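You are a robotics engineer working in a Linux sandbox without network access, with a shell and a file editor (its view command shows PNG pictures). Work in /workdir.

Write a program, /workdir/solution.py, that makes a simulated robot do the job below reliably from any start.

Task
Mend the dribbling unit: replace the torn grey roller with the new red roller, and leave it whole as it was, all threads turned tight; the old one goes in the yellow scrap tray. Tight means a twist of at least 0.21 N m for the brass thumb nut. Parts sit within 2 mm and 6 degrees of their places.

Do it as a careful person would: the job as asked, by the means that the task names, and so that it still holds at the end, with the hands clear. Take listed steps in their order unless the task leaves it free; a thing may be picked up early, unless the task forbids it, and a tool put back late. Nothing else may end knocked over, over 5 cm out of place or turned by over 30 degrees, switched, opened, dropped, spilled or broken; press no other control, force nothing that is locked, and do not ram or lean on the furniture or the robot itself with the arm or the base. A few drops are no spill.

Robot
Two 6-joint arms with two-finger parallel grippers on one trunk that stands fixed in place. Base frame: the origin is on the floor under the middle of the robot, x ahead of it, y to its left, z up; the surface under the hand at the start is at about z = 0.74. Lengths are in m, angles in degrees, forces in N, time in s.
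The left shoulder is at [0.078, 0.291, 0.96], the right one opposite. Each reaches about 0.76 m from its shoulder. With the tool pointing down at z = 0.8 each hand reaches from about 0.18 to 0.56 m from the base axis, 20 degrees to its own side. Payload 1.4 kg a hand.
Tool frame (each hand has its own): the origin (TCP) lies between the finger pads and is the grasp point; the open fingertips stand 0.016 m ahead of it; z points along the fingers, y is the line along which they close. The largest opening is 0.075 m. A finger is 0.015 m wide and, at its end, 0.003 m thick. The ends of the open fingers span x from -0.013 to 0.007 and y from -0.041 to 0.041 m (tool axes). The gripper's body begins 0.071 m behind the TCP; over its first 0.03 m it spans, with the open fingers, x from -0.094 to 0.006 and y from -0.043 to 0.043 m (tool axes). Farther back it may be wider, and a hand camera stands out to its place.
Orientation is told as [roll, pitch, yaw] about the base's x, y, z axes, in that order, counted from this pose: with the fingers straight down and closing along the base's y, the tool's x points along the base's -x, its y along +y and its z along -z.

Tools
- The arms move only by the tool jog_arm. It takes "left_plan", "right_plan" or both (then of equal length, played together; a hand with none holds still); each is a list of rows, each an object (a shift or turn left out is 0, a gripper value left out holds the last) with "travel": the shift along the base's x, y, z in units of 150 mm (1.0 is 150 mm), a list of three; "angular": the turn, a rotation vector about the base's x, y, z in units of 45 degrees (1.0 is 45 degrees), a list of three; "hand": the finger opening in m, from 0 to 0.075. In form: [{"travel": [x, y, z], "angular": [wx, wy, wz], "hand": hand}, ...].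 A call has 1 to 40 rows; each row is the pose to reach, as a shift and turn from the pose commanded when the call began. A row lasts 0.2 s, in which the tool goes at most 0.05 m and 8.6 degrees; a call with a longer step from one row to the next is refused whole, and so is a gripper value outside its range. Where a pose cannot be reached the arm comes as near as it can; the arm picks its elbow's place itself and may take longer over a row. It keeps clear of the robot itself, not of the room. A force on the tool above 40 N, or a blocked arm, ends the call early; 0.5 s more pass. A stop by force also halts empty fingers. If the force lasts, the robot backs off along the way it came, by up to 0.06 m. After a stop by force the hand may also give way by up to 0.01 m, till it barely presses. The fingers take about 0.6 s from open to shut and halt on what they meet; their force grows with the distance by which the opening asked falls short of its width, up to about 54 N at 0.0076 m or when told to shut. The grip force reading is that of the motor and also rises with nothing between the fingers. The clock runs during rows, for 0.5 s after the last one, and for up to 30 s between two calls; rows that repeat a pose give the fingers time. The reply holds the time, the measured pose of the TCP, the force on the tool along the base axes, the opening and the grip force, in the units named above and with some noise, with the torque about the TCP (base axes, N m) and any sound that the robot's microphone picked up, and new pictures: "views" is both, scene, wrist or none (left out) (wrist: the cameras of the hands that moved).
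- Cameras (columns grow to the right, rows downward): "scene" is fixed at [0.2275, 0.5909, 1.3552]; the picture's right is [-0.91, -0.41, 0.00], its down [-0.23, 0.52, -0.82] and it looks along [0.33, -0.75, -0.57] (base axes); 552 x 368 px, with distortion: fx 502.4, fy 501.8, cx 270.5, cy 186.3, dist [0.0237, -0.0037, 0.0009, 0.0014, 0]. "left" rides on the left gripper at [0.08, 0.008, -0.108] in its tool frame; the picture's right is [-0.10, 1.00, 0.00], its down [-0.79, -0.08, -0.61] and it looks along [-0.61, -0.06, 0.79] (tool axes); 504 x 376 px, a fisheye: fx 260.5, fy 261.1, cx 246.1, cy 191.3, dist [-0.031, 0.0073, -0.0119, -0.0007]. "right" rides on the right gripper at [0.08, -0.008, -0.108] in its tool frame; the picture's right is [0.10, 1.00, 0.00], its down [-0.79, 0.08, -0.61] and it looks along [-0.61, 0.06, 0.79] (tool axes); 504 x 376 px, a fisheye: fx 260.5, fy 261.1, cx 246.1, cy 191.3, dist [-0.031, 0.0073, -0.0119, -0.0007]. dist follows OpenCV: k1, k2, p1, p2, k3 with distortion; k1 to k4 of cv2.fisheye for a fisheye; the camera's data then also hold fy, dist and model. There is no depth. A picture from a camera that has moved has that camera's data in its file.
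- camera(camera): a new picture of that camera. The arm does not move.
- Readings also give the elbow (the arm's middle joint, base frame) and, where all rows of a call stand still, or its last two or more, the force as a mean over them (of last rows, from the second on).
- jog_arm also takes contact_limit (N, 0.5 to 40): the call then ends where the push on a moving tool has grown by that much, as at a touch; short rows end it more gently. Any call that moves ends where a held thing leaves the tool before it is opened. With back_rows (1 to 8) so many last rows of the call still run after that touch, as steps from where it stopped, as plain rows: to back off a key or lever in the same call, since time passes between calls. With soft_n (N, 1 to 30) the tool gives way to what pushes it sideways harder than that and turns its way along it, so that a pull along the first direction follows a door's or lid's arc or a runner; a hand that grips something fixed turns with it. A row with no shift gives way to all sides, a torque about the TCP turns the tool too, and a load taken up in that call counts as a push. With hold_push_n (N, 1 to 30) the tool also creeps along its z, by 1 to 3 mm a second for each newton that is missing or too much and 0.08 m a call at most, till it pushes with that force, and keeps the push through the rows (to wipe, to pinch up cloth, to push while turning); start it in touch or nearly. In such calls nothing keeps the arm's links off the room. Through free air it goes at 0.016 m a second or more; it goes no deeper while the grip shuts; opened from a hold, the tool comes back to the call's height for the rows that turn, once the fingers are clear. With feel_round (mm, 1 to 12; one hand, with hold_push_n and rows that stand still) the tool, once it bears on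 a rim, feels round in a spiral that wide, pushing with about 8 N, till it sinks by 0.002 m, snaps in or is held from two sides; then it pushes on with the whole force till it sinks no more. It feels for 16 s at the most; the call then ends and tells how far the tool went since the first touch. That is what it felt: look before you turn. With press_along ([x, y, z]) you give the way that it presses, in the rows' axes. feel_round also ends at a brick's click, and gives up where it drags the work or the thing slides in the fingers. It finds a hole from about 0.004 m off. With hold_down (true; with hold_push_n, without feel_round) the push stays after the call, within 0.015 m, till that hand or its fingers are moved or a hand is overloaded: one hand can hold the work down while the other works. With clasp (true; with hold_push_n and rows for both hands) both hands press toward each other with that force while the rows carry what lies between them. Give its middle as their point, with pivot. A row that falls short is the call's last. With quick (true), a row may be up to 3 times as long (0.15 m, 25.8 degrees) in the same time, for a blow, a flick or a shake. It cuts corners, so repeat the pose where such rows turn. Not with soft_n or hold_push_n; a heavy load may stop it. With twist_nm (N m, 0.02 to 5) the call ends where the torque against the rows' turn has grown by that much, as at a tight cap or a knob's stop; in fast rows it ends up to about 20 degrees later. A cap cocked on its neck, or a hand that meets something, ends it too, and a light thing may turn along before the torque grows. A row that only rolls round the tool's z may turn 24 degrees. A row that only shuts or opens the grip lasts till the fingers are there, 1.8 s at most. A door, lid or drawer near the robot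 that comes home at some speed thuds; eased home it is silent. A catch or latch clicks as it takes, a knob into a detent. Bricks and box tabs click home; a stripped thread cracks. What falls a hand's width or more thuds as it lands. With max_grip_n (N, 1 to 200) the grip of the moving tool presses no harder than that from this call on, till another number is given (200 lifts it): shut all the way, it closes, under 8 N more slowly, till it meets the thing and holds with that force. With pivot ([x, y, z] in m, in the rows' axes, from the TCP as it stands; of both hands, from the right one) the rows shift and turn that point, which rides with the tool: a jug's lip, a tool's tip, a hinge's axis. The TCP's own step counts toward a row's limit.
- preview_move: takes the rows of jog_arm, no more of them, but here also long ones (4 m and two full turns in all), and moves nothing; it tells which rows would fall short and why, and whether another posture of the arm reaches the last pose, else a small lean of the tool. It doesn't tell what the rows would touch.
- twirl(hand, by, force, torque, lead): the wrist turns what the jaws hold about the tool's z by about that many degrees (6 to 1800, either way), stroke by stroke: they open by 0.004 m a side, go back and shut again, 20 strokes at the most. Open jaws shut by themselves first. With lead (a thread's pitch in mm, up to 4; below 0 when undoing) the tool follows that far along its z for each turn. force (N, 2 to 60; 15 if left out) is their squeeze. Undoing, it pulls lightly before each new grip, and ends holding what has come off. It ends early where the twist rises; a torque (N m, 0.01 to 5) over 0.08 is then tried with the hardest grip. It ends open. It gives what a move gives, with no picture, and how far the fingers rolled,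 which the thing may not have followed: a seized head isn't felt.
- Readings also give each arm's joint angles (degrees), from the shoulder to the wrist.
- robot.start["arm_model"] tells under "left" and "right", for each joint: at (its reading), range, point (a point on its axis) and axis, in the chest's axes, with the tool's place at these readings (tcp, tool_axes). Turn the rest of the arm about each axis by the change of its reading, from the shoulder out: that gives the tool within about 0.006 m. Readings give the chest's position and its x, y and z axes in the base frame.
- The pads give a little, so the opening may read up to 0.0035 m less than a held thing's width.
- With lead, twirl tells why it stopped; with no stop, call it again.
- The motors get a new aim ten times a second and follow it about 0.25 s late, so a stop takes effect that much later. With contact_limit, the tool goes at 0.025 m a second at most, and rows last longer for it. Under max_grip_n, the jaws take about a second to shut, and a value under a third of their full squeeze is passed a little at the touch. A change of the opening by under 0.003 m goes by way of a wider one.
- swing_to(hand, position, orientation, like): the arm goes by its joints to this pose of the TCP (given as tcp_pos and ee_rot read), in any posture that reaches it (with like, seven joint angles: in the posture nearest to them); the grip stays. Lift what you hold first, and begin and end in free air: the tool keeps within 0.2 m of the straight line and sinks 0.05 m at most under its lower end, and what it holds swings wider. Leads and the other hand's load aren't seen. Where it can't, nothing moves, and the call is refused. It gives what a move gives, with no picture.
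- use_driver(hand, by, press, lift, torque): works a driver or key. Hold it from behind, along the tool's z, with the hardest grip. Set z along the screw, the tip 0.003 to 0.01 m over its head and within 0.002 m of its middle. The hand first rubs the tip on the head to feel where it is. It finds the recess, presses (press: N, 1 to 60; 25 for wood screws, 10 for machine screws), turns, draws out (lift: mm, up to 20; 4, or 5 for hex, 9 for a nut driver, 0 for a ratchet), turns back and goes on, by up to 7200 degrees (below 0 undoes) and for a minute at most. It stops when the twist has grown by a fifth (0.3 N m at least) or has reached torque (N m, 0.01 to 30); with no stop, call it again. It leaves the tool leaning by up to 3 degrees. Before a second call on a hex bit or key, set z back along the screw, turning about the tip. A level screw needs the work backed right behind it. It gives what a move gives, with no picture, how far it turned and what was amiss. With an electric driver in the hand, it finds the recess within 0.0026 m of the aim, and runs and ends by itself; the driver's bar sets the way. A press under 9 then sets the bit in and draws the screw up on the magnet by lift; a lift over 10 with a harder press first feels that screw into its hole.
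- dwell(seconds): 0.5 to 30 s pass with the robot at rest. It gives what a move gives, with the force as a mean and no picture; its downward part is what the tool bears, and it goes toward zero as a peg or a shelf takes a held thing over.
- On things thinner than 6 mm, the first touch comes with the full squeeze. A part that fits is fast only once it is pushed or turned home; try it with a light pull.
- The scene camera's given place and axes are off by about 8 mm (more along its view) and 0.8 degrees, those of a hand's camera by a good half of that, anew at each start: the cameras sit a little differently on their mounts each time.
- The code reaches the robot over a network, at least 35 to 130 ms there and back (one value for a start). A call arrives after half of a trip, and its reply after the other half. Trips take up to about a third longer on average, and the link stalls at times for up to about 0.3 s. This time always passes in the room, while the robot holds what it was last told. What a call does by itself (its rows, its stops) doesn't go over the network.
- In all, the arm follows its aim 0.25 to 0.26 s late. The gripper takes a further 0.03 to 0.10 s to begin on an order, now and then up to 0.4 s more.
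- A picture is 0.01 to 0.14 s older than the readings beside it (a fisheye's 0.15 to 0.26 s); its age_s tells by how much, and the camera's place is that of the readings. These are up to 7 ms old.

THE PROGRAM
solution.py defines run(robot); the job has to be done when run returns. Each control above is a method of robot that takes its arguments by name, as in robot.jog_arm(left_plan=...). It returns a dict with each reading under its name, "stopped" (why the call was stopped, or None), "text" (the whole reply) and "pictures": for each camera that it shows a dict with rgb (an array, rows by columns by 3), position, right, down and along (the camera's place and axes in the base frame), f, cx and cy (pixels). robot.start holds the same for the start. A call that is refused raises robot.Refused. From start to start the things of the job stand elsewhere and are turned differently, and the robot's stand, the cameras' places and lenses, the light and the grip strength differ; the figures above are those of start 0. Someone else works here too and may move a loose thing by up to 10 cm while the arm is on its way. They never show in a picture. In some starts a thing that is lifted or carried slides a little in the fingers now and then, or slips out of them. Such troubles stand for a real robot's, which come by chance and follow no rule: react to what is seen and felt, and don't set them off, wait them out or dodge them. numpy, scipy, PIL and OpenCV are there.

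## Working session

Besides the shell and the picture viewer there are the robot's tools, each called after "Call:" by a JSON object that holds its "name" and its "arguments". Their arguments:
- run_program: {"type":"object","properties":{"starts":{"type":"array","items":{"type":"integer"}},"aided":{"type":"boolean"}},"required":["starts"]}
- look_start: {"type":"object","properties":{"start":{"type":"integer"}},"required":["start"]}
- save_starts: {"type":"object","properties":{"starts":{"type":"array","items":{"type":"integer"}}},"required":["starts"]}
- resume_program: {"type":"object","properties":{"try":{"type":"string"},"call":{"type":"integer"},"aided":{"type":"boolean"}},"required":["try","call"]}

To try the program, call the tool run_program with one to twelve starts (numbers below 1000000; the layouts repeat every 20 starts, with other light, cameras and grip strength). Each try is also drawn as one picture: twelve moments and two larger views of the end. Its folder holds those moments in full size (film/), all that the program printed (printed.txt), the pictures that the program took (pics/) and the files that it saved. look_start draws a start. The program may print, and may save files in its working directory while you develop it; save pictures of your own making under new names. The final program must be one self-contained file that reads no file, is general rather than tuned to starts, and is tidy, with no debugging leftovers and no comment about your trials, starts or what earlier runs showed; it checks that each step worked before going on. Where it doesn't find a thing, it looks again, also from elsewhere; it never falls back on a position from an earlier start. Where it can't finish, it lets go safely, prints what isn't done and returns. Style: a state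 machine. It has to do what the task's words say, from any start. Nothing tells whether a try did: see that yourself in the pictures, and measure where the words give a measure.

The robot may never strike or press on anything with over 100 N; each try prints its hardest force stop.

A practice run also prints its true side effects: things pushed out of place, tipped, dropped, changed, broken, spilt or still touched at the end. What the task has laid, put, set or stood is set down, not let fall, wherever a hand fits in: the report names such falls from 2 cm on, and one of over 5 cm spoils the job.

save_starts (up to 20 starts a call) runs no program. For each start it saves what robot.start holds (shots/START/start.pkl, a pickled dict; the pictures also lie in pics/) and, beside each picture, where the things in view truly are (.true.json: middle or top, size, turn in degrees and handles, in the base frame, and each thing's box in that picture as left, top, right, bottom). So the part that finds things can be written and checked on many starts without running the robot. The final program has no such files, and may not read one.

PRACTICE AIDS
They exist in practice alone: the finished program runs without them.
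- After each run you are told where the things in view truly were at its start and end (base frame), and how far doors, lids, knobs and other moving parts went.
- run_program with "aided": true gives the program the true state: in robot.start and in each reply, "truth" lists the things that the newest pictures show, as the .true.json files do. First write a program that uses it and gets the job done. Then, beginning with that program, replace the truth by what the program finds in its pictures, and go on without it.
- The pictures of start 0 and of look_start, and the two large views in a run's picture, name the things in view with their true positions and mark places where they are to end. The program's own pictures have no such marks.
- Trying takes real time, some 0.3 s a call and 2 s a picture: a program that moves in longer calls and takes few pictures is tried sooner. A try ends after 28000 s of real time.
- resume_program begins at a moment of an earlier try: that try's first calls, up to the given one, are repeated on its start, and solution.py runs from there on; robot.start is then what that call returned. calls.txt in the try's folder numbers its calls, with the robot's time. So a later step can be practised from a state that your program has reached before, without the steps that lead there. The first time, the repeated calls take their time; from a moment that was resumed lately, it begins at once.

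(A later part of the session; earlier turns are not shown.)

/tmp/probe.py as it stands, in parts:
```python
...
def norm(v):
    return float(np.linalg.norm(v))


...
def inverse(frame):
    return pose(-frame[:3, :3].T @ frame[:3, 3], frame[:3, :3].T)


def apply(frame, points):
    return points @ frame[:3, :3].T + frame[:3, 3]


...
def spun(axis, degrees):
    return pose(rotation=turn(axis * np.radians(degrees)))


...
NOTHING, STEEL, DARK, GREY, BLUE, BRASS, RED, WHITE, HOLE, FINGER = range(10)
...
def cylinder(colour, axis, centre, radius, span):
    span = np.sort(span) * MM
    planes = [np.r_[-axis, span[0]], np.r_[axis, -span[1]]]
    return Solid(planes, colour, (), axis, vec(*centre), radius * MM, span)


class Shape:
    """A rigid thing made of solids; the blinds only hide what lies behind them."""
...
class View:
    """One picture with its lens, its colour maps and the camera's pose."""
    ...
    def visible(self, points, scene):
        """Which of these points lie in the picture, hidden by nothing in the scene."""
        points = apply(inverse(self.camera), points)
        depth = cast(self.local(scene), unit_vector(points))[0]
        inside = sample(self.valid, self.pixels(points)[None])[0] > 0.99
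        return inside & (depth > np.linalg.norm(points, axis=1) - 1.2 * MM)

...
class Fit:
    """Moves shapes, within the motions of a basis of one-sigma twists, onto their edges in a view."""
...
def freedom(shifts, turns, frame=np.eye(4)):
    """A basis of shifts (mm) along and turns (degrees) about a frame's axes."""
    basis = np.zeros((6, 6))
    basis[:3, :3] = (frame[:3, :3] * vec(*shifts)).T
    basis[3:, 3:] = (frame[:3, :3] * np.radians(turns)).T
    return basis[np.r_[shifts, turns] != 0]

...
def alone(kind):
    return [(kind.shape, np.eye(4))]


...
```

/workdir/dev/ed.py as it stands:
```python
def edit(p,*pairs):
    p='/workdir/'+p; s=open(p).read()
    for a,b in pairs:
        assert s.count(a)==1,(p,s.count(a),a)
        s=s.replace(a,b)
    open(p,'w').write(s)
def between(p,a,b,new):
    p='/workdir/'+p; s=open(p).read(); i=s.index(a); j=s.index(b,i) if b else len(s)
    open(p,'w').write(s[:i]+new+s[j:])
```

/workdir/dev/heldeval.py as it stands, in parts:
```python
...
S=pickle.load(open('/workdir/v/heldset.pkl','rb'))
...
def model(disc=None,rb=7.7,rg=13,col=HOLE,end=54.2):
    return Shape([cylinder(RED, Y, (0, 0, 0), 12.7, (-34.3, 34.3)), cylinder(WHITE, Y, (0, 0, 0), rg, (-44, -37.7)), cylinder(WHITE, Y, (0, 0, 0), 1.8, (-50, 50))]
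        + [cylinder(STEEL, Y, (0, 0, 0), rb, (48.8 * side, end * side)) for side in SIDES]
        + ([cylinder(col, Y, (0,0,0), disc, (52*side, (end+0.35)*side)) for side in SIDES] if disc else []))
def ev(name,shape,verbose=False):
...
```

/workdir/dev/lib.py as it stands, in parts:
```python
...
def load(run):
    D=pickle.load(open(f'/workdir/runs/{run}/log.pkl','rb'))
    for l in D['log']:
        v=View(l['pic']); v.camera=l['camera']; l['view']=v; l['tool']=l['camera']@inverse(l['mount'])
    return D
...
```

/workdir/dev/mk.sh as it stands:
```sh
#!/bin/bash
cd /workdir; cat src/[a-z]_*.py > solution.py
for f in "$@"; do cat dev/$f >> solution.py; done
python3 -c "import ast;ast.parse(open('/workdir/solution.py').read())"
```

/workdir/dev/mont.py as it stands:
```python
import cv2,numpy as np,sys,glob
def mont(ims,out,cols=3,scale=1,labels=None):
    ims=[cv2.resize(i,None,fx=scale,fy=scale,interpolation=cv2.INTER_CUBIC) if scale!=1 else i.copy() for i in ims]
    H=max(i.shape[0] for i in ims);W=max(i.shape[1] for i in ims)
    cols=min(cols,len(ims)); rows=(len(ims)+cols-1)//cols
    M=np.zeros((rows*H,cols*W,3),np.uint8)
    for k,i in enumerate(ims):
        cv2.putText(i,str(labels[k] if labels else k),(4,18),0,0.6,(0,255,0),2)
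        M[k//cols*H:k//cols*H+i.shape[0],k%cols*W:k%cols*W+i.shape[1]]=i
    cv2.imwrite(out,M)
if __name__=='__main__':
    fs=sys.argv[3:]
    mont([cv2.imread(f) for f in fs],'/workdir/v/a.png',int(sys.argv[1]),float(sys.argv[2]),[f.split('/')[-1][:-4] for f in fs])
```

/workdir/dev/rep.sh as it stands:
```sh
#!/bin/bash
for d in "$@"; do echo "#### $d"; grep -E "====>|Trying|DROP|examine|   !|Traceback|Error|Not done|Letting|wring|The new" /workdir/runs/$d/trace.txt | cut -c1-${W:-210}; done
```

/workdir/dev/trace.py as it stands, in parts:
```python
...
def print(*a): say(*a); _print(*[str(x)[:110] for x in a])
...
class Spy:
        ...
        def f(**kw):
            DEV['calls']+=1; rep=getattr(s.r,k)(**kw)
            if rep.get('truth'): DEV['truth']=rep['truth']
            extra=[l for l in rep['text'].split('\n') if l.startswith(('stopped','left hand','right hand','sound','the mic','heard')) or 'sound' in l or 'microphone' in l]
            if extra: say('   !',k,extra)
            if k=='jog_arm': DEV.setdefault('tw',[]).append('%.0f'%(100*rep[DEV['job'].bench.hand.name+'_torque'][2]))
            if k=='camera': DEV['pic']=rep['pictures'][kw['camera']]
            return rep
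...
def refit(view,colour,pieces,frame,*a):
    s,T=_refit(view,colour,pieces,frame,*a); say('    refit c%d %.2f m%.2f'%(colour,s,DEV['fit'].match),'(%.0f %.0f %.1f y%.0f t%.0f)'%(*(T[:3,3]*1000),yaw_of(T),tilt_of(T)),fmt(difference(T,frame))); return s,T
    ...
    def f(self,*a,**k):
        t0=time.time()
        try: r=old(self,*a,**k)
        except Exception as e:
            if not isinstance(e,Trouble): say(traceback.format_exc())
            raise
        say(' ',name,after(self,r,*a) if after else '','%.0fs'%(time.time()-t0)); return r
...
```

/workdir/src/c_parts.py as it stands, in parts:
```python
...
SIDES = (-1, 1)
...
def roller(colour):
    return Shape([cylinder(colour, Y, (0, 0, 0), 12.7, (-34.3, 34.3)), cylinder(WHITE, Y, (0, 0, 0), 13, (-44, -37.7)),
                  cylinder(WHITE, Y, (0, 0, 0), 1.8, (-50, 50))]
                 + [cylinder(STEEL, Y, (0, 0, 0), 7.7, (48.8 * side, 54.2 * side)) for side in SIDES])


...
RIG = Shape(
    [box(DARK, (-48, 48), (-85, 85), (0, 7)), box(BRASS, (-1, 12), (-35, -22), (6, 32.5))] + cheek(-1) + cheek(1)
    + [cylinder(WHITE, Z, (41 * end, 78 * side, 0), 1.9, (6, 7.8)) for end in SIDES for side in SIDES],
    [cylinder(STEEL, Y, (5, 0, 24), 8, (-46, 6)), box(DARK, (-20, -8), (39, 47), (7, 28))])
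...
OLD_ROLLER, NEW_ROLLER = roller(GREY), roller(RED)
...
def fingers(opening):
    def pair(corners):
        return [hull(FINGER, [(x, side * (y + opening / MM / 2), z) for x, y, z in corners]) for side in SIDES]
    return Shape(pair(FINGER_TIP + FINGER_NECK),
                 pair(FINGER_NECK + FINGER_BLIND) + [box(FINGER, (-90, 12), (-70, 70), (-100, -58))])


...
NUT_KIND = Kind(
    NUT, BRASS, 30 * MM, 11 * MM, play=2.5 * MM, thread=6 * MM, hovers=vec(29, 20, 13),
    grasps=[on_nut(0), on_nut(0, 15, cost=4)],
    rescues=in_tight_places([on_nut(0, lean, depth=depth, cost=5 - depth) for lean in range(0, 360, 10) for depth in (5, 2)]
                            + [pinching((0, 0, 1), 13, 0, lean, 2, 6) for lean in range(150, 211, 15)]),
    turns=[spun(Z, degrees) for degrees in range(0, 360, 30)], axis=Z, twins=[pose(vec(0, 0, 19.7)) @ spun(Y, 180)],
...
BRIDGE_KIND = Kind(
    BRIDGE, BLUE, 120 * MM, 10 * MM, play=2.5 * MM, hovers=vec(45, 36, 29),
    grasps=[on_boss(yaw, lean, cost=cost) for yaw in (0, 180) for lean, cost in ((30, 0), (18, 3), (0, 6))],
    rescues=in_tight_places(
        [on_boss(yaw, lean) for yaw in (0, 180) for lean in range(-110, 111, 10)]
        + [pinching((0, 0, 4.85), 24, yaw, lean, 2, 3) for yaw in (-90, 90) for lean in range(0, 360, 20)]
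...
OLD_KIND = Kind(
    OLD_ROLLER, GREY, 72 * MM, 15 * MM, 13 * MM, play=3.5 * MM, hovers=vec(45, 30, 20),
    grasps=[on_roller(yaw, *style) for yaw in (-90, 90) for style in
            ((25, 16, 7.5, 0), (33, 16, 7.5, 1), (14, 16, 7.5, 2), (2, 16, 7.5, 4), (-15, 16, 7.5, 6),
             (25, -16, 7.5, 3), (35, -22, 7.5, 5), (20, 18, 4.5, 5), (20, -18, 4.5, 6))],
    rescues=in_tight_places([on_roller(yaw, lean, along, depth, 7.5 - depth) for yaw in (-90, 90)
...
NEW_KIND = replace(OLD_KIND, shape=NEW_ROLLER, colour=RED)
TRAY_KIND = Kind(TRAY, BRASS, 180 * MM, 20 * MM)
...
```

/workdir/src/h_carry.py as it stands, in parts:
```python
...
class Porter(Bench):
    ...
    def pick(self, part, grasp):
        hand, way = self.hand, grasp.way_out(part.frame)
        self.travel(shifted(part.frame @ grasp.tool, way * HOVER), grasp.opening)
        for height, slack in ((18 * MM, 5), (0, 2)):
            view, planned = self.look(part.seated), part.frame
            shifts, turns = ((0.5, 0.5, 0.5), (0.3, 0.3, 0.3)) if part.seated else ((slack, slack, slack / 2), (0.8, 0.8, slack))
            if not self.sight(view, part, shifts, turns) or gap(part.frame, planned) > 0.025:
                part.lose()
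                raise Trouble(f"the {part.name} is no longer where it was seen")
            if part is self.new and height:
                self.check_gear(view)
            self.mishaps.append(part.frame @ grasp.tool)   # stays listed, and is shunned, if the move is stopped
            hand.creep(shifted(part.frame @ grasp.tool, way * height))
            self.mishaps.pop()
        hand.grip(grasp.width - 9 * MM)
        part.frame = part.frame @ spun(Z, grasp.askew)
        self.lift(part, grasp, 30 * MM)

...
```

```bash
cd /workdir/dev; export OMP_NUM_THREADS=1 OPENBLAS_NUM_THREADS=1; cat > /tmp/h.py <<'E'
import sys; sys.path.insert(0,'/workdir/dev')
from heldeval import *
import heldeval
cnt=defaultdict(int); S2=[]
for s in S:
    cnt[s['run']]+=1
    if s['run']!='029_start1' and cnt[s['run']]<=3: S2.append(s)
S[:]=S2
for kw in eval(sys.argv[1]): ev(str(kw),model(**kw))
E
(python3 /tmp/h.py "[dict(),dict(disc=6.4),dict(disc=6.6),dict(disc=6.8)]" > /tmp/h1.txt &  python3 /tmp/h.py "[dict(disc=6.6,rb=8.0),dict(disc=6.8,rb=8.0),dict(disc=6.6,rb=7.85,end=54),dict(disc=6.6,rg=12.6)]" > /tmp/h2.txt; wait); cat /tmp/h1.txt /tmp/h2.txt
```

```text
{} mean [-0.23 -0.6  -0.23  0.48] sd [0.36 1.65 1.26] gear-end [[-0.76, 0.5], [-1.3, 0.51], [2.33, 0.37], [0.76, 0.45], [-1.33, 0.5]]
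{'disc': 6.4} mean [-0.24  0.54  0.57  0.49] sd [0.36 1.02 0.57] gear-end [[0.07, 0.5], [-0.41, 0.5], [0.63, 0.36], [0.79, 0.45], [-0.59, 0.5]]
{'disc': 6.6} mean [-0.24  0.17  0.32  0.5 ] sd [0.34 0.68 0.54] gear-end [[0.36, 0.5], [-0.06, 0.5], [0.4, 0.35], [0.79, 0.45], [-0.1, 0.5]]
{'disc': 6.8} mean [-0.23 -0.42 -0.2   0.48] sd [0.34 1.32 0.89] gear-end [[0.49, 0.49], [0.23, 0.49], [2.01, 0.34], [0.81, 0.45], [0.17, 0.49]]
{'disc': 6.6, 'rb': 8.0} mean [-0.25 -0.02  0.1   0.5 ] sd [0.33 0.71 0.58] gear-end [[0.42, 0.5], [0.05, 0.48], [0.5, 0.37], [0.76, 0.44], [-0.01, 0.48]]
{'disc': 6.8, 'rb': 8.0} mean [-0.24 -0.39 -0.22  0.49] sd [0.34 0.99 0.71] gear-end [[0.56, 0.49], [0.3, 0.48], [1.18, 0.35], [0.79, 0.44], [0.24, 0.48]]
{'disc': 6.6, 'rb': 7.85, 'end': 54} mean [-0.24  0.14  0.31  0.5 ] sd [0.34 0.74 0.55] gear-end [[0.11, 0.51], [-0.29, 0.5], [-0.02, 0.36], [0.61, 0.44], [-0.41, 0.5]]
{'disc': 6.6, 'rg': 12.6} mean [-0.22  0.12  0.53  0.5 ] sd [0.37 0.71 0.56] gear-end [[0.17, 0.49], [-0.32, 0.5], [-0.72, 0.32], [0.81, 0.44], [-0.34, 0.48]]
```

```bash
cd /workdir; cp src/c_parts.py /tmp/c_parts_before.py; python3 - <<'E'
import sys; sys.path.insert(0,'/workdir/dev')
from ed import *
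edit('src/c_parts.py',
("""                 + [cylinder(STEEL, Y, (0, 0, 0), 7.7, (48.8 * side, 54.2 * side)) for side in SIDES])
""","""                 + [cylinder(STEEL, Y, (0, 0, 0), 7.95, (48.8 * side, 54.15 * side)) for side in SIDES]
                 + [cylinder(HOLE, Y, (0, 0, 0), 6.6, (52 * side, 54.5 * side)) for side in SIDES])
"""))
E
cd dev; export OMP_NUM_THREADS=1 OPENBLAS_NUM_THREADS=1; cat > /tmp/a.py <<'E'
import sys; sys.path.insert(0,'/workdir/dev')
from lib import *
def old(colour):
    return Shape([cylinder(colour, Y, (0, 0, 0), 12.7, (-34.3, 34.3)), cylinder(WHITE, Y, (0, 0, 0), 13, (-44, -37.7)), cylinder(WHITE, Y, (0, 0, 0), 1.8, (-50, 50))] + [cylinder(STEEL, Y, (0, 0, 0), 7.7, (48.8 * side, 54.2 * side)) for side in SIDES])
kinds=[NUT_KIND,NUT_KIND,BRIDGE_KIND,OLD_KIND,NEW_KIND,TRAY_KIND]; O={3:old(GREY),4:old(RED)}
for run in sys.argv[1:]:
    D=pickle.load(open(f'/workdir/runs/{run}/log.pkl','rb')); out={}
    for l in D['log']:
        tool=l['camera']@inverse(l['mount'])
        for k in (3,4):
            F=l['frames'][k]
            if F is None or l['lost'][k] or l['held']==k or l['seated'][k] or norm((F-tool)[:3,3])>0.13: continue
            v=View(l['pic']); v.camera=l['camera']
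            others=[(RIG,l['unit']),(fingers(l['opening']),tool)]+[(kinds[j].shape,l['frames'][j]) for j in range(6) if j!=k and j!=l['held'] and not l['lost'][j]]
            if v.visible(apply(F,kinds[k].shape.points),others).mean()<0.5 or l['held'] is not None: continue
            r=[refit(v,kinds[k].colour,[(s,np.eye(4))],F,others,freedom((3,3,2),(1,1,3)),(12,6,3,3))[0] for s in (O[k],kinds[k].shape)]
            if k==4: r.append(refit(v,RED,alone(NEW_KIND),F@spun(Z,180),others,freedom((2,2,2),(1,1,2)),(7,3,3))[0])
            out.setdefault(k,[]).append('/'.join('%.0f'%(100*x) for x in r))
    print(run,{k:' '.join(v[:7]) for k,v in out.items()},flush=True)
E
(python3 /tmp/a.py 038_start300 038_start302 038_start304 038_start306 038_start308 > /tmp/h1.txt & python3 /tmp/a.py 037_start201 037_start203 037_start205 037_start207 037_start215 > /tmp/h2.txt; wait); cat /tmp/h1.txt /tmp/h2.txt
```

```text
038_start300 {4: '53/54/36 56/55/33 50/50/26 49/49/30 56/58/37 57/57/33 54/52/30', 3: '40/42 46/47 37/37'}
038_start302 {4: '51/54/45 53/56/45 54/54/41 63/63/52 42/42/41 52/53/40 54/55/35', 3: '31/34 35/40 28/29'}
038_start304 {4: '55/56/37 59/58/47 55/56/42 56/56/36 57/59/31 55/56/27 48/47/30', 3: '26/32 31/35 29/29'}
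038_start306 {3: '34/39 34/41 30/30', 4: '59/60/41 56/58/37 59/58/39 59/59/40 55/56/35 59/58/34'}
038_start308 {4: '55/55/35 48/48/44 55/55/49 52/53/46 54/51/39', 3: '40/44 38/40 42/42'}
037_start201 {4: '49/50/47 47/48/52 58/59/39 61/60/33 57/56/51 55/54/47 55/54/44', 3: '28/33 32/36 40/40'}
037_start203 {3: '31/38 34/41 33/33', 4: '53/53/35 50/52/36 52/54/38 56/57/39 55/54/36 56/54/32'}
037_start205 {4: '57/56/56 56/55/60 57/56/41 51/52/38 53/53/33 46/46/36', 3: '36/42 42/46 47/46'}
037_start207 {4: '55/56/48 58/56/35 60/59/33 49/50/33', 3: '36/36 31/31 32/33'}
037_start215 {3: '34/36 29/33 25/31', 4: '55/56/38 53/55/37 53/55/36 53/55/48 50/51/42 44/43/39'}
```

```bash
cd /workdir; cat > dev/gear.py <<'E'
import glob,re,sys,os
out=[]
for pat in sys.argv[1:]:
  for d in sorted(glob.glob('/workdir/runs/'+pat+'*')):
    txt=open(d+'/trace.txt').read()
    for blk in re.split(r'=====> ',txt):
        if not blk.startswith('FIT_NEW') or 'creep' not in blk: continue
        r=re.findall(r'refit c6 ([\d.]+)',blk[:blk.index('creep')])
        if len(r)==3: out.append('%s:%s/%s'%(d[-3:],r[1][2:],r[2][2:]))
print(' '.join(out))
E
python3 dev/gear.py 036 037 038; grep -l "other way round" runs/*/printed.txt
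```

```text
100:51/29 100:56/35 102:51/41 108:53/50 109:54/43 110:57/36 110:59/38 112:53/41 113:58/30 116:54/41 118:50/35 119:58/36 119:56/42 201:57/50 203:52/34 203:56/36 204:55/41 205:52/36 206:56/36 206:55/36 207:58/35 211:55/28 214:53/35 214:62/38 215:55/35 215:53/45 217:58/39 300:56/31 300:56/35 301:59/51 302:52/39 303:55/35 303:60/39 304:55/41 304:57/31 305:53/35 306:59/40 306:60/39 307:54/32 308:55/48 309:51/39 310:58/35 310:59/39 311:57/29
```

```bash
cd /workdir/dev; export OMP_NUM_THREADS=1 OPENBLAS_NUM_THREADS=1; cat > gear2.py <<'E'
from lib import *
import os
kinds=[NUT_KIND,NUT_KIND,BRIDGE_KIND,OLD_KIND,NEW_KIND,TRAY_KIND]
for d in [d for p in sys.argv[1:] for d in sorted(glob.glob('/workdir/runs/'+p+'*'))]:
    L=pickle.load(open(d+'/log.pkl','rb'))['log']; out=[]
    for i,l in enumerate(L[:-2]):
        if not (l['held'] is None and L[i+1]['held'] is None and L[i+2]['held']==4): continue
        for l in L[i:i+2]:
            tool=l['camera']@inverse(l['mount']); F=L[i+1]['frames'][4]
            v=View(l['pic']); v.camera=l['camera']
            others=[(RIG,l['unit']),(fingers(l['opening']),tool)]+[(kinds[j].shape,l['frames'][j]) for j in range(6) if j!=4 and not l['lost'][j]]
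            F=refit(v,RED,alone(NEW_KIND),F,others,freedom((3,3,2),(1,1,3)),(12,6,3,3))[1]
            fs=[Fit(v,[(NEW_ROLLER,F@spun(Z,h))],others,freedom((2,2,2),(1,1,2)),F[:3,3],(7,3,3)) for h in (0,180)]
            ev=lambda a:[f.count*(1-a/f.match) for f in fs]
            out.append('%.0f/%.0f '%tuple(100*f.match for f in fs)+','.join('%.0f'%np.subtract(*ev(a)) for a in (0.5,0.35,0.25,0.15)))
    print(d[-3:],' | '.join(out),flush=True)
E
(python3 gear2.py 036 037_start20 > /tmp/h1.txt & python3 gear2.py 038_start30 > /tmp/h2.txt; wait); cat /tmp/h1.txt /tmp/h2.txt
```

```text
100 56/47 21,23,25,26 | 53/41 25,25,26,26 | 60/48 29,28,28,27 | 56/48 21,22,22,23
102 54/49 12,13,13,13 | 55/45 26,26,26,26
108 55/53 6,6,6,7 | 55/49 16,17,18,18
109 57/49 18,19,19,20 | 53/44 23,24,24,24
110 61/49 32,32,31,31 | 58/47 28,28,28,28 | 62/49 33,32,32,32 | 56/46 28,28,28,28
112 56/49 16,16,16,17 | 57/47 25,25,25,25
113 61/45 32,30,29,27 | 63/46 37,35,34,33
116 57/49 19,20,20,21 | 61/48 33,33,33,33
118 53/47 15,15,15,15 | 55/43 29,27,26,25
119 58/44 32,31,31,31 | 57/46 27,27,26,26 | 58/50 20,20,20,21 | 54/48 16,16,16,16
201 58/54 11,12,12,13 | 56/51 16,17,17,18
203 55/43 31,30,30,29 | 55/46 24,24,23,23 | 59/47 33,32,31,31 | 55/47 21,21,21,20
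204 58/49 23,23,23,23 | 59/48 27,27,27,27
205 54/46 19,19,19,19 | 56/44 28,27,26,25
206 59/47 32,31,30,30 | 59/47 32,32,32,32 | 57/46 29,29,28,28 | 55/45 27,26,25,25
207 59/48 25,24,24,23 | 62/49 28,26,24,22
300 57/49 17,20,21,23 | 54/46 16,18,19,19 | 60/50 26,26,27,27 | 59/51 20,21,21,22
301 63/58 13,14,14,15 | 60/54 17,18,18,19
302 56/47 21,21,21,21 | 57/45 31,31,31,30
303 58/46 31,31,30,30 | 54/45 25,25,25,25 | 61/48 33,32,32,32 | 56/46 27,26,25,25
304 58/49 22,23,23,23 | 59/47 30,30,30,29 | 59/44 31,29,27,26 | 58/39 40,37,35,33
305 57/46 27,27,26,26 | 56/43 31,29,28,26
306 62/51 29,29,29,29 | 61/50 28,28,28,28 | 62/49 33,33,33,32 | 59/48 29,29,30,30
307 58/47 25,24,23,23 | 56/44 27,25,23,22
308 58/53 12,13,13,14 | 54/48 15,16,17,17
309 54/46 18,18,18,19 | 56/45 27,27,27,27
```

```bash
cd /workdir; python3 - <<'E'
import sys; sys.path.insert(0,'/workdir/dev')
from ed import *
edit('src/h_carry.py',("            if part is self.new and height:\n","            if part is self.new and height == 0:\n"))
E
W=150 dev/rep.sh 038_start304 038_start311 | grep -E "####|Trying|examine|RECOVER|left the"; dev/mk.sh trace.py
```

```text
#### 038_start304
 266|    ! jog_arm ['stopped in row 11 (left hand): the held thing left the tool; the commanded pose is now the measured one']
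 267| Trying to fit the new roller: stopped in row 11 (left hand): the held thing left the tool; the commanded pose is now the measured one
 267| ==========> RECOVER 760s
 277|   examine True [481.5 46.3 747.0] (478 60 776.6 y0 t23)  51s
#### 038_start311
 218|    ! jog_arm ['stopped in row 13 (left hand): the held thing left the tool; the commanded pose is now the measured one']
 219| Trying to take the bridge off: stopped in row 13 (left hand): the held thing left the tool; the commanded pose is now the measured one
 219| ==========> RECOVER 619s
 229|   examine True [405.0 212.4 740.0] (395 209 739.8 y-84 t1)  84s
 486| Trying to screw the thumb nuts on tight: the fingers do not hold the brass thumb nut
 486| ==========> RECOVER 1251s
 496|   examine True [391.6 151.6 740.0] (386 156 739.1 y-25 t2)  30s
```

Call:
{"name": "run_program", "arguments": {"starts": [400,412,413,414,415,416,417,418,419,408,411,407], "aided": false}}

```text
start 400: the program ran to its end; ended at 1277 s after 601 calls; force stops 0; side effects: none; picture: runs/039_start400/film.png
truly, at the start (base frame, m): new red roller middle [0.611, -0.029, 0.753], turned -150.0 degrees; blue clamp bridge middle [0.491, 0.05, 0.797], turned -90.0 degrees; brass thumb nut middle [0.507, 0.102, 0.803], turned -90.0 degrees; brass thumb nut middle [0.507, -0.002, 0.803], turned -90.0 degrees; torn grey roller middle [0.476, 0.05, 0.778], turned -90.0 degrees; yellow scrap tray top [0.5, -0.21, 0.744], turned -90.0 degrees; sponge middle [0.24, 0.27, 0.756]; yellow scrap tray middle [0.5, -0.21, 0.757], turned -90.0 degrees; orange ball middle [0.49, 0.4, 0.765], turned -90.0 degrees
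truly, at the end (base frame, m): new red roller middle [0.476, 0.05, 0.778], turned -90.0 degrees; blue clamp bridge middle [0.492, 0.049, 0.797], turned -90.0 degrees; brass thumb nut middle [0.507, 0.102, 0.803], turned 53.0 degrees; brass thumb nut middle [0.507, -0.002, 0.803], turned -16.0 degrees; torn grey roller middle [0.503, -0.193, 0.757], turned -90.0 degrees; yellow scrap tray top [0.5, -0.21, 0.744], turned -90.0 degrees; sponge middle [0.24, 0.27, 0.756]; orange ball middle [0.49, 0.4, 0.765], turned -90.0 degrees; yellow scrap tray middle [0.5, -0.21, 0.757], turned -90.0 degrees; oil can middle [0.64, -0.45, 0.833], turned 60.0 degrees
The new roller is in, both thumb nuts are tight and the torn roller lies in the tray.

start 412: the program ran to its end; ended at 1307 s after 605 calls; force stops 0; side effects: none; picture: runs/039_start412/film.png
truly, at the start (base frame, m): new red roller middle [0.385, 0.119, 0.753], turned -59.0 degrees; blue clamp bridge middle [0.491, 0.15, 0.797], turned -90.0 degrees; brass thumb nut middle [0.507, 0.202, 0.803], turned -90.0 degrees; brass thumb nut middle [0.507, 0.098, 0.803], turned -90.0 degrees; torn grey roller middle [0.476, 0.15, 0.778], turned -90.0 degrees; yellow scrap tray top [0.5, -0.11, 0.744], turned -90.0 degrees; sponge middle [0.24, 0.37, 0.756]; yellow scrap tray middle [0.5, -0.11, 0.757], turned -90.0 degrees
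truly, at the end (base frame, m): new red roller middle [0.476, 0.15, 0.778], turned -90.0 degrees; blue clamp bridge middle [0.491, 0.149, 0.797], turned -90.0 degrees; brass thumb nut middle [0.507, 0.202, 0.803], turned 48.0 degrees; brass thumb nut middle [0.507, 0.098, 0.803], turned 59.0 degrees; torn grey roller middle [0.499, -0.094, 0.757], turned -55.0 degrees; yellow scrap tray top [0.502, -0.112, 0.744], turned -90.0 degrees; sponge middle [0.24, 0.37, 0.756]; orange ball middle [0.49, 0.5, 0.765], turned -90.0 degrees; yellow scrap tray middle [0.502, -0.112, 0.757], turned -90.0 degrees; oil can middle [0.64, -0.35, 0.833], turned 60.0 degrees
The new roller is in, both thumb nuts are tight and the torn roller lies in the tray.

start 413: the program ran to its end; ended at 1301 s after 601 calls; force stops 0; side effects: none; picture: runs/039_start413/film.png
truly, at the start (base frame, m): new red roller middle [0.584, 0.13, 0.753], turned -82.0 degrees; blue clamp bridge middle [0.491, 0.05, 0.797], turned -90.0 degrees; brass thumb nut middle [0.507, 0.102, 0.803], turned -90.0 degrees; brass thumb nut middle [0.507, -0.002, 0.803], turned -90.0 degrees; torn grey roller middle [0.476, 0.05, 0.778], turned -90.0 degrees; yellow scrap tray top [0.5, -0.21, 0.744], turned -90.0 degrees; sponge middle [0.24, 0.27, 0.756]; orange ball middle [0.49, 0.4, 0.765], turned -90.0 degrees; yellow scrap tray middle [0.5, -0.21, 0.757], turned -90.0 degrees
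truly, at the end (base frame, m): new red roller middle [0.476, 0.05, 0.778], turned -90.0 degrees; blue clamp bridge middle [0.491, 0.05, 0.797], turned -90.0 degrees; brass thumb nut middle [0.507, 0.102, 0.803], turned 100.0 degrees; brass thumb nut middle [0.507, -0.002, 0.803], turned 91.0 degrees; torn grey roller middle [0.501, -0.195, 0.757], turned -90.0 degrees; yellow scrap tray top [0.5, -0.21, 0.744], turned -90.0 degrees; sponge middle [0.24, 0.27, 0.756]; orange ball middle [0.49, 0.4, 0.765], turned -90.0 degrees; yellow scrap tray middle [0.5, -0.21, 0.757], turned -90.0 degrees
The new roller is in, both thumb nuts are tight and the torn roller lies in the tray.

start 414: the program ran to its end; ended at 1338 s after 607 calls; force stops 0; side effects: none; picture: runs/039_start414/film.png
truly, at the start (base frame, m): new red roller middle [0.566, 0.228, 0.753], turned -132.0 degrees; blue clamp bridge middle [0.491, 0.05, 0.797], turned -90.0 degrees; brass thumb nut middle [0.507, 0.102, 0.803], turned -90.0 degrees; brass thumb nut middle [0.507, -0.002, 0.803], turned -90.0 degrees; torn grey roller middle [0.476, 0.05, 0.778], turned -90.0 degrees; yellow scrap tray top [0.5, -0.21, 0.744], turned -90.0 degrees; sponge middle [0.24, 0.27, 0.756]; yellow scrap tray middle [0.5, -0.21, 0.757], turned -90.0 degrees; orange ball middle [0.49, 0.4, 0.765], turned -90.0 degrees
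truly, at the end (base frame, m): new red roller middle [0.476, 0.05, 0.778], turned -90.0 degrees; blue clamp bridge middle [0.492, 0.049, 0.797], turned -90.0 degrees; brass thumb nut middle [0.507, 0.102, 0.803], turned 93.0 degrees; brass thumb nut middle [0.507, -0.002, 0.803], turned -8.0 degrees; torn grey roller middle [0.498, -0.193, 0.757], turned -90.0 degrees; yellow scrap tray top [0.5, -0.21, 0.744], turned -90.0 degrees; sponge middle [0.24, 0.27, 0.756]; orange ball middle [0.49, 0.4, 0.765], turned -90.0 degrees; yellow scrap tray middle [0.5, -0.21, 0.757], turned -90.0 degrees; oil can middle [0.64, -0.45, 0.833], turned 60.0 degrees
Trying to put the bridge back: the blue clamp bridge is no longer where it was seen
The new roller is in, both thumb nuts are tight and the torn roller lies in the tray.

start 415: the program ran to its end; ended at 1318 s after 616 calls; force stops 0; side effects: none; picture: runs/039_start415/film.png
truly, at the start (base frame, m): new red roller middle [0.59, 0.359, 0.753], turned -167.0 degrees; blue clamp bridge middle [0.491, 0.15, 0.797], turned -90.0 degrees; brass thumb nut middle [0.507, 0.202, 0.803], turned -90.0 degrees; brass thumb nut middle [0.507, 0.098, 0.803], turned -90.0 degrees; torn grey roller middle [0.476, 0.15, 0.778], turned -90.0 degrees; yellow scrap tray top [0.5, -0.11, 0.744], turned -90.0 degrees; sponge middle [0.24, 0.37, 0.756]; orange ball middle [0.49, 0.5, 0.765], turned -90.0 degrees; yellow scrap tray middle [0.5, -0.11, 0.757], turned -90.0 degrees
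truly, at the end (base frame, m): new red roller middle [0.476, 0.15, 0.778], turned -90.0 degrees; blue clamp bridge middle [0.491, 0.151, 0.797], turned -90.0 degrees; brass thumb nut middle [0.507, 0.202, 0.803], turned 93.0 degrees; brass thumb nut middle [0.507, 0.098, 0.803], turned 8.0 degrees; torn grey roller middle [0.502, -0.094, 0.757], turned -55.0 degrees; yellow scrap tray top [0.502, -0.112, 0.744], turned -90.0 degrees; sponge middle [0.24, 0.37, 0.756]; orange ball middle [0.49, 0.5, 0.765], turned -90.0 degrees; yellow scrap tray middle [0.502, -0.112, 0.757], turned -90.0 degrees
The new roller is in, both thumb nuts are tight and the torn roller lies in the tray.

start 416: the program ran to its end; ended at 1281 s after 579 calls; force stops 0; side effects: none; picture: runs/039_start416/film.png
truly, at the start (base frame, m): new red roller middle [0.365, 0.205, 0.753], turned -29.0 degrees; blue clamp bridge middle [0.491, 0.05, 0.797], turned -90.0 degrees; brass thumb nut middle [0.507, 0.102, 0.803], turned -90.0 degrees; brass thumb nut middle [0.507, -0.002, 0.803], turned -90.0 degrees; torn grey roller middle [0.476, 0.05, 0.778], turned -90.0 degrees; yellow scrap tray top [0.5, -0.21, 0.744], turned -90.0 degrees; sponge middle [0.24, 0.27, 0.756]; yellow scrap tray middle [0.5, -0.21, 0.757], turned -90.0 degrees; orange ball middle [0.49, 0.4, 0.765], turned -90.0 degrees
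truly, at the end (base frame, m): new red roller middle [0.476, 0.05, 0.778], turned -90.0 degrees; blue clamp bridge middle [0.491, 0.05, 0.797], turned -90.0 degrees; brass thumb nut middle [0.507, 0.102, 0.803], turned 88.0 degrees; brass thumb nut middle [0.507, -0.002, 0.803], turned 119.0 degrees; torn grey roller middle [0.505, -0.193, 0.757], turned -90.0 degrees; yellow scrap tray top [0.5, -0.21, 0.744], turned -90.0 degrees; sponge middle [0.24, 0.27, 0.756]; orange ball middle [0.49, 0.4, 0.765], turned -90.0 degrees; yellow scrap tray middle [0.5, -0.21, 0.757], turned -90.0 degrees
The new roller is in, both thumb nuts are tight and the torn roller lies in the tray.

start 417: the program ran to its end; ended at 1320 s after 620 calls; force stops 0; side effects: none; picture: runs/039_start417/film.png
truly, at the start (base frame, m): new red roller middle [0.383, -0.001, 0.753], turned -99.0 degrees; blue clamp bridge middle [0.491, -0.05, 0.797], turned -90.0 degrees; brass thumb nut middle [0.507, 0.002, 0.803], turned -90.0 degrees; brass thumb nut middle [0.507, -0.102, 0.803], turned -90.0 degrees; torn grey roller middle [0.476, -0.05, 0.778], turned -90.0 degrees; yellow scrap tray top [0.5, -0.31, 0.744], turned -90.0 degrees; sponge middle [0.24, 0.17, 0.756]; orange ball middle [0.49, 0.3, 0.765], turned -90.0 degrees; yellow scrap tray middle [0.5, -0.31, 0.757], turned -90.0 degrees
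truly, at the end (base frame, m): new red roller middle [0.476, -0.05, 0.778], turned -90.0 degrees; blue clamp bridge middle [0.492, -0.05, 0.797], turned -90.0 degrees; brass thumb nut middle [0.507, 0.002, 0.803], turned -17.0 degrees; brass thumb nut middle [0.507, -0.102, 0.803], turned 19.0 degrees; torn grey roller middle [0.502, -0.292, 0.757], turned -90.0 degrees; yellow scrap tray top [0.5, -0.31, 0.744], turned -90.0 degrees; sponge middle [0.24, 0.17, 0.756]; orange ball middle [0.49, 0.3, 0.765], turned -90.0 degrees; yellow scrap tray middle [0.5, -0.31, 0.757], turned -90.0 degrees
The new roller is in, both thumb nuts are tight and the torn roller lies in the tray.

start 418: the program ran to its end; ended at 1335 s after 600 calls; force stops 0; side effects: none; picture: runs/039_start418/film.png
truly, at the start (base frame, m): new red roller middle [0.606, 0.107, 0.753], turned -78.0 degrees; blue clamp bridge middle [0.491, 0.05, 0.797], turned -90.0 degrees; brass thumb nut middle [0.507, 0.102, 0.803], turned -90.0 degrees; brass thumb nut middle [0.507, -0.002, 0.803], turned -90.0 degrees; torn grey roller middle [0.476, 0.05, 0.778], turned -90.0 degrees; yellow scrap tray top [0.5, -0.21, 0.744], turned -90.0 degrees; sponge middle [0.24, 0.27, 0.756]; orange ball middle [0.49, 0.4, 0.765], turned -90.0 degrees; yellow scrap tray middle [0.5, -0.21, 0.757], turned -90.0 degrees
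truly, at the end (base frame, m): new red roller middle [0.476, 0.05, 0.778], turned -90.0 degrees; blue clamp bridge middle [0.492, 0.049, 0.797], turned -90.0 degrees; brass thumb nut middle [0.507, 0.102, 0.803], turned 96.0 degrees; brass thumb nut middle [0.507, -0.002, 0.803], turned -1.0 degrees; torn grey roller middle [0.497, -0.194, 0.757], turned -90.0 degrees; yellow scrap tray top [0.5, -0.21, 0.744], turned -90.0 degrees; sponge middle [0.24, 0.27, 0.756]; orange ball middle [0.49, 0.4, 0.765], turned -90.0 degrees; yellow scrap tray middle [0.5, -0.21, 0.757], turned -90.0 degrees
Trying to take the bridge off: the fingers do not hold the blue clamp bridge
The new roller is in, both thumb nuts are tight and the torn roller lies in the tray.

start 419: the program crashed; ended at 600 s after 234 calls; force stops 0; side effects: none; picture: runs/039_start419/film.png
truly, at the start (base frame, m): new red roller middle [0.519, 0.303, 0.756], turned -154.0 degrees; blue clamp bridge middle [0.491, 0.1, 0.797], turned -90.0 degrees; brass thumb nut middle [0.507, 0.152, 0.803], turned -90.0 degrees; brass thumb nut middle [0.507, 0.048, 0.803], turned -90.0 degrees; torn grey roller middle [0.476, 0.1, 0.778], turned -90.0 degrees; yellow scrap tray top [0.5, -0.16, 0.744], turned -90.0 degrees; sponge middle [0.24, 0.32, 0.756]; yellow scrap tray middle [0.5, -0.16, 0.757], turned -90.0 degrees; orange ball middle [0.49, 0.45, 0.765], turned -90.0 degrees; leaflet middle [0.72, 0.197, 0.873], turned -89.0 degrees
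truly, at the end (base frame, m): new red roller middle [0.519, 0.303, 0.756], turned -154.0 degrees; blue clamp bridge middle [0.492, 0.1, 0.797], turned -90.0 degrees; brass thumb nut middle [0.273, 0.267, 0.753], turned 7.0 degrees; brass thumb nut middle [0.395, 0.05, 0.747], turned 120.0 degrees; torn grey roller middle [0.476, 0.1, 0.778], turned -90.0 degrees; yellow scrap tray top [0.5, -0.16, 0.744], turned -90.0 degrees; leaflet middle [0.72, 0.197, 0.873], turned -89.0 degrees; orange ball middle [0.49, 0.45, 0.765], turned -90.0 degrees; sponge middle [0.24, 0.32, 0.756]; yellow scrap tray middle [0.5, -0.16, 0.757], turned -90.0 degrees
Trying to take the thumb nuts off: the fingers do not hold the brass thumb nut
Traceback (most recent call last):
  File "solution.py", line 1996, in run
    try: globals().get('main',Job.run)(job)
         ~~~~~~~~~~~~~~~~~~~~~~~~~~~~~^^^^^
  File "solution.py", line 1766, in run
    self.step()
    ~~~~~~~~~^^
  File "solution.py", line 1988, in step
    say('==========>',self.state.name,'%.0fs'%(time.time()-DEV['t0'])); _step(self)
                                                                        ~~~~~^^^^^^
  File "solution.py", line 1775, in step
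    self.state = getattr(self, self.state.name.lower())()
                 ~~~~~~~~~~~~~~~~~~~~~~~~~~~~~~~~~~~~~~^^
  File "solution.py", line 1865, in recover
    bench.search(part)
    ~~~~~~~~~~~~^^^^^^
  File "solution.py", line 1261, in search
    if self.examine(part, point):
       ~~~~~~~~~~~~^^^^^^^^^^^^^
  File "solution.py", line 1949, in f
    try: r=old(self,*a,**k)
           ~~~^^^^^^^^^^^^^
  File "solution.py", line 1325, in examine
    for first, second in itertools.permutations(sights):
        ^^^^^^^^^^^^^
ValueError: not enough values to unpack (expected 2, got 0)

start 408: the program ran to its end; ended at 1264 s after 592 calls; force stops 0; side effects: none; picture: runs/039_start408/film.png
truly, at the start (base frame, m): new red roller middle [0.389, 0.157, 0.753], turned 158.0 degrees; blue clamp bridge middle [0.541, 0.1, 0.797], turned -90.0 degrees; brass thumb nut middle [0.557, 0.152, 0.803], turned -90.0 degrees; brass thumb nut middle [0.557, 0.048, 0.803], turned -90.0 degrees; torn grey roller middle [0.526, 0.1, 0.778], turned -90.0 degrees; yellow scrap tray top [0.55, -0.16, 0.744], turned -90.0 degrees; sponge middle [0.29, 0.32, 0.756]; yellow scrap tray middle [0.55, -0.16, 0.757], turned -90.0 degrees; orange ball middle [0.54, 0.45, 0.765], turned -90.0 degrees
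truly, at the end (base frame, m): new red roller middle [0.526, 0.1, 0.778], turned -90.0 degrees; blue clamp bridge middle [0.542, 0.1, 0.797], turned -90.0 degrees; brass thumb nut middle [0.557, 0.152, 0.803], turned 65.0 degrees; brass thumb nut middle [0.557, 0.048, 0.803], turned 47.0 degrees; torn grey roller middle [0.546, -0.143, 0.757], turned -90.0 degrees; yellow scrap tray top [0.55, -0.16, 0.744], turned -90.0 degrees; sponge middle [0.29, 0.32, 0.756]; orange ball middle [0.54, 0.45, 0.765], turned -90.0 degrees; yellow scrap tray middle [0.55, -0.16, 0.757], turned -90.0 degrees
The new roller is in, both thumb nuts are tight and the torn roller lies in the tray.

start 411: the program ran to its end; ended at 1277 s after 584 calls; force stops 0; side effects: none; picture: runs/039_start411/film.png
truly, at the start (base frame, m): new red roller middle [0.585, 0.136, 0.753], turned -86.0 degrees; blue clamp bridge middle [0.491, 0.1, 0.797], turned -90.0 degrees; brass thumb nut middle [0.507, 0.152, 0.803], turned -90.0 degrees; brass thumb nut middle [0.507, 0.048, 0.803], turned -90.0 degrees; torn grey roller middle [0.476, 0.1, 0.778], turned -90.0 degrees; yellow scrap tray top [0.5, -0.16, 0.744], turned -90.0 degrees; sponge middle [0.24, 0.32, 0.756]; yellow scrap tray middle [0.5, -0.16, 0.757], turned -90.0 degrees; orange ball middle [0.49, 0.45, 0.765], turned -90.0 degrees
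truly, at the end (base frame, m): new red roller middle [0.476, 0.1, 0.778], turned -90.0 degrees; blue clamp bridge middle [0.492, 0.099, 0.797], turned -90.0 degrees; brass thumb nut middle [0.507, 0.152, 0.803], turned 129.0 degrees; brass thumb nut middle [0.507, 0.048, 0.803], turned 23.0 degrees; torn grey roller middle [0.505, -0.145, 0.757], turned -55.0 degrees; yellow scrap tray top [0.502, -0.162, 0.744], turned -90.0 degrees; sponge middle [0.24, 0.32, 0.756]; orange ball middle [0.49, 0.45, 0.765], turned -90.0 degrees; yellow scrap tray middle [0.502, -0.162, 0.757], turned -90.0 degrees
The new roller is in, both thumb nuts are tight and the torn roller lies in the tray.

start 407: the program ran to its end; ended at 1275 s after 569 calls; force stops 0; side effects: none; picture: runs/039_start407/film.png
truly, at the start (base frame, m): new red roller middle [0.404, 0.235, 0.753], turned -74.0 degrees; blue clamp bridge middle [0.541, 0.1, 0.797], turned -90.0 degrees; brass thumb nut middle [0.557, 0.152, 0.803], turned -90.0 degrees; brass thumb nut middle [0.557, 0.048, 0.803], turned -90.0 degrees; torn grey roller middle [0.526, 0.1, 0.778], turned -90.0 degrees; yellow scrap tray top [0.55, -0.16, 0.744], turned -90.0 degrees; sponge middle [0.29, 0.32, 0.756]; yellow scrap tray middle [0.55, -0.16, 0.757], turned -90.0 degrees
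truly, at the end (base frame, m): new red roller middle [0.526, 0.1, 0.778], turned -90.0 degrees; blue clamp bridge middle [0.541, 0.1, 0.797], turned -90.0 degrees; brass thumb nut middle [0.557, 0.152, 0.803], turned 66.0 degrees; brass thumb nut middle [0.557, 0.048, 0.803], turned 14.0 degrees; torn grey roller middle [0.548, -0.144, 0.757], turned -90.0 degrees; yellow scrap tray top [0.55, -0.159, 0.744], turned -90.0 degrees; sponge middle [0.29, 0.32, 0.756]; orange ball middle [0.54, 0.45, 0.765], turned -90.0 degrees; yellow scrap tray middle [0.55, -0.159, 0.757], turned -90.0 degrees
The new roller is in, both thumb nuts are tight and the torn roller lies in the tray.
```

```bash
cd /workdir; grep -vE "refit" runs/039_start419/trace.txt | sed -n '/comes_off True/,$p' | tail -48 | cut -c1-160 | grep -v "^ *File\|^    "; tail -25 runs/039_start419/calls.txt | cut -c1-100
```

```text
 172|   stroke 120  h4.7 l (515 152 818.4 y45 t30) lag [0.2 -1.0 -1.3] o26.8 F[-4.0 2.8 -3.2] Tz-0.08  8s
 175|   stroke 120  h5.0 l (514 152 817.8 y45 t30) lag [0.0 -0.8 -2.2] o26.7 F[2.1 0.8 -3.4] Tz-0.06  7s
 178|   stroke 120  h5.4 l (514 152 818.5 y45 t30) lag [-0.0 -1.0 -1.8] o25.8 F[-0.2 1.4 -2.4] Tz-0.09  8s
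 181|   stroke 120  h5.7 l (515 152 820.0 y45 t30) lag [0.4 -0.8 -0.7] o26.7 F[-5.0 3.3 -0.8] Tz-0.07  7s
 184|   stroke 121  h6.0 l (514 152 821.2 y46 t30) lag [-0.7 -0.8 0.2] o26.4 F[-4.1 2.9 -0.3] Tz0.00  8s
 187|   stroke 121  h6.0 l (514 152 821.0 y46 t30) lag [-0.0 -0.3 -0.2] o25.8 F[-3.8 1.3 0.7] Tz0.00  8s
 190|   stroke 81  h6.0 l (512 155 820.6 y6 t30) lag [-0.6 -1.0 -0.7] o26.7 F[-3.7 1.3 0.4] Tz-0.01  6s
 191|   rise l (513 155 831.2 y6 t30) lag [-0.3 -0.5 -1.1] o26.7 F[2.3 -0.9 -3.3] Tz0.03 1s
 191|   comes_off True 1s
 194|     learn l 0.62 n487 [-0.5 1.5 -0.7 -0.3 -0.3 0.3]
 194| Trying to take the thumb nuts off: the fingers do not hold the brass thumb nut
 194| ==========> RECOVER 583s
 198|     learn l 0.61 n463 [-0.4 -1.0 0.3 -0.0 -0.1 -0.1]
 199|   travel l (517 157 895.7 y-74 t22) lag [0.2 -0.2 -0.5] o75.0 F[-5.3 0.6 -0.6] Tz-0.02 2s
 201|     learn l 0.63 n436 [-1.2 -0.1 0.3 -0.2 -0.4 -0.0]
 202|   travel l (517 158 894.5 y-13 t22) lag [-0.0 0.1 -1.7] o75.0 F[1.1 -0.7 -0.7] Tz-0.04 2s
 204|     learn l 0.57 n414 [-0.7 1.7 -0.5 -0.3 -0.6 0.3]
 204|   examine False [517.3 157.5 811.2] (517 158 829.7 y6 t0)  15s
 205|   travel l (437 251 968.9 y0 t25) lag [-2.9 1.4 -1.1] o75.0 F[3.9 -0.1 1.9] Tz-0.05 3s
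 207|     learn l 0.60 n299 [-0.0 -0.5 -1.9 -0.1 -0.1 -0.1]
 208|   travel l (486 471 849.4 y-48 t22) lag [-1.0 0.1 -0.6] o75.0 F[-5.4 -2.0 -0.3] Tz0.01 3s
 211|   travel l (487 471 848.5 y12 t22) lag [0.6 0.6 -1.5] o75.0 F[4.3 2.8 -0.5] Tz-0.05 2s
 213|   examine False [486.7 470.5 740.0] (517 158 829.7 y6 t0)  53s
 214|   travel l (439 50 968.3 y-15 t25) lag [-0.6 -0.5 -1.7] o75.0 F[-4.2 3.4 -1.8] Tz-0.07 7s
 216|     learn l 0.61 n335 [-0.8 0.5 -0.2 -0.0 -0.3 0.1]
 217|   travel l (338 171 959.1 y0 t8) lag [-1.6 0.5 -0.9] o75.0 F[1.6 -0.7 -0.7] Tz-0.02 2s
 219|     learn l 0.61 n243 [0.2 0.9 -1.7 -0.3 -0.2 0.0]
 220|   travel l (278 254 849.5 y-97 t22) lag [0.4 -0.5 -0.5] o75.0 F[2.7 0.5 -0.7] Tz0.01 3s
 222|     learn l 0.65 n284 [0.8 -0.2 0.5 0.3 -0.5 -0.1]
 223|   travel l (278 254 849.1 y-51 t22) lag [0.4 0.0 -0.9] o75.0 F[-1.8 -0.2 0.0] Tz0.02 2s
 225|     learn l 0.55 n124 [-1.8 -0.6 0.4 -0.1 0.0 0.1]
 225|   examine False [277.8 254.3 740.0] (517 158 829.7 y6 t0)  43s
 226|   travel l (360 60 969.8 y-15 t8) lag [0.1 0.1 -0.2] o75.0 F[-3.5 2.7 -1.5] Tz-0.01 5s
 228|     learn l 0.58 n281 [1.0 -0.2 -0.1 0.1 -0.2 0.4]
 229|   travel l (401 381 948.9 y15 t20) lag [0.6 0.7 -1.1] o75.0 F[-3.3 -1.8 -1.6] Tz0.06 3s
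 231|     learn l 0.60 n243 [-1.3 0.1 1.3 -0.4 -0.3 0.2]
 232|   travel l (502 169 931.0 y0 t30) lag [2.2 -0.7 1.0] o75.0 F[-2.9 1.4 -0.4] Tz0.01 2s
 234|     learn l 0.58 n316 [-1.1 -2.3 1.4 0.0 -0.0 -0.3]
 234| Traceback (most recent call last):
ValueError: not enough values to unpack (expected 2, got 0)

 234| maxrss MB 216 cpu 103.743422535
210 533.8 s camera
211 537.2 s jog_arm
212 538.4 s dwell
213 538.5 s camera
214 555.0 s jog_arm
215 556.2 s dwell
216 556.3 s camera
217 560.5 s jog_arm
218 561.6 s dwell
219 561.8 s camera
220 567.7 s jog_arm
221 568.8 s dwell
222 569.0 s camera
223 572.6 s jog_arm
224 573.8 s dwell
225 573.9 s camera
226 585.1 s jog_arm
227 586.3 s dwell
228 586.4 s camera
229 592.0 s jog_arm
230 593.1 s dwell
231 593.2 s camera
232 598.3 s jog_arm
233 599.4 s dwell
234 599.6 s camera
```

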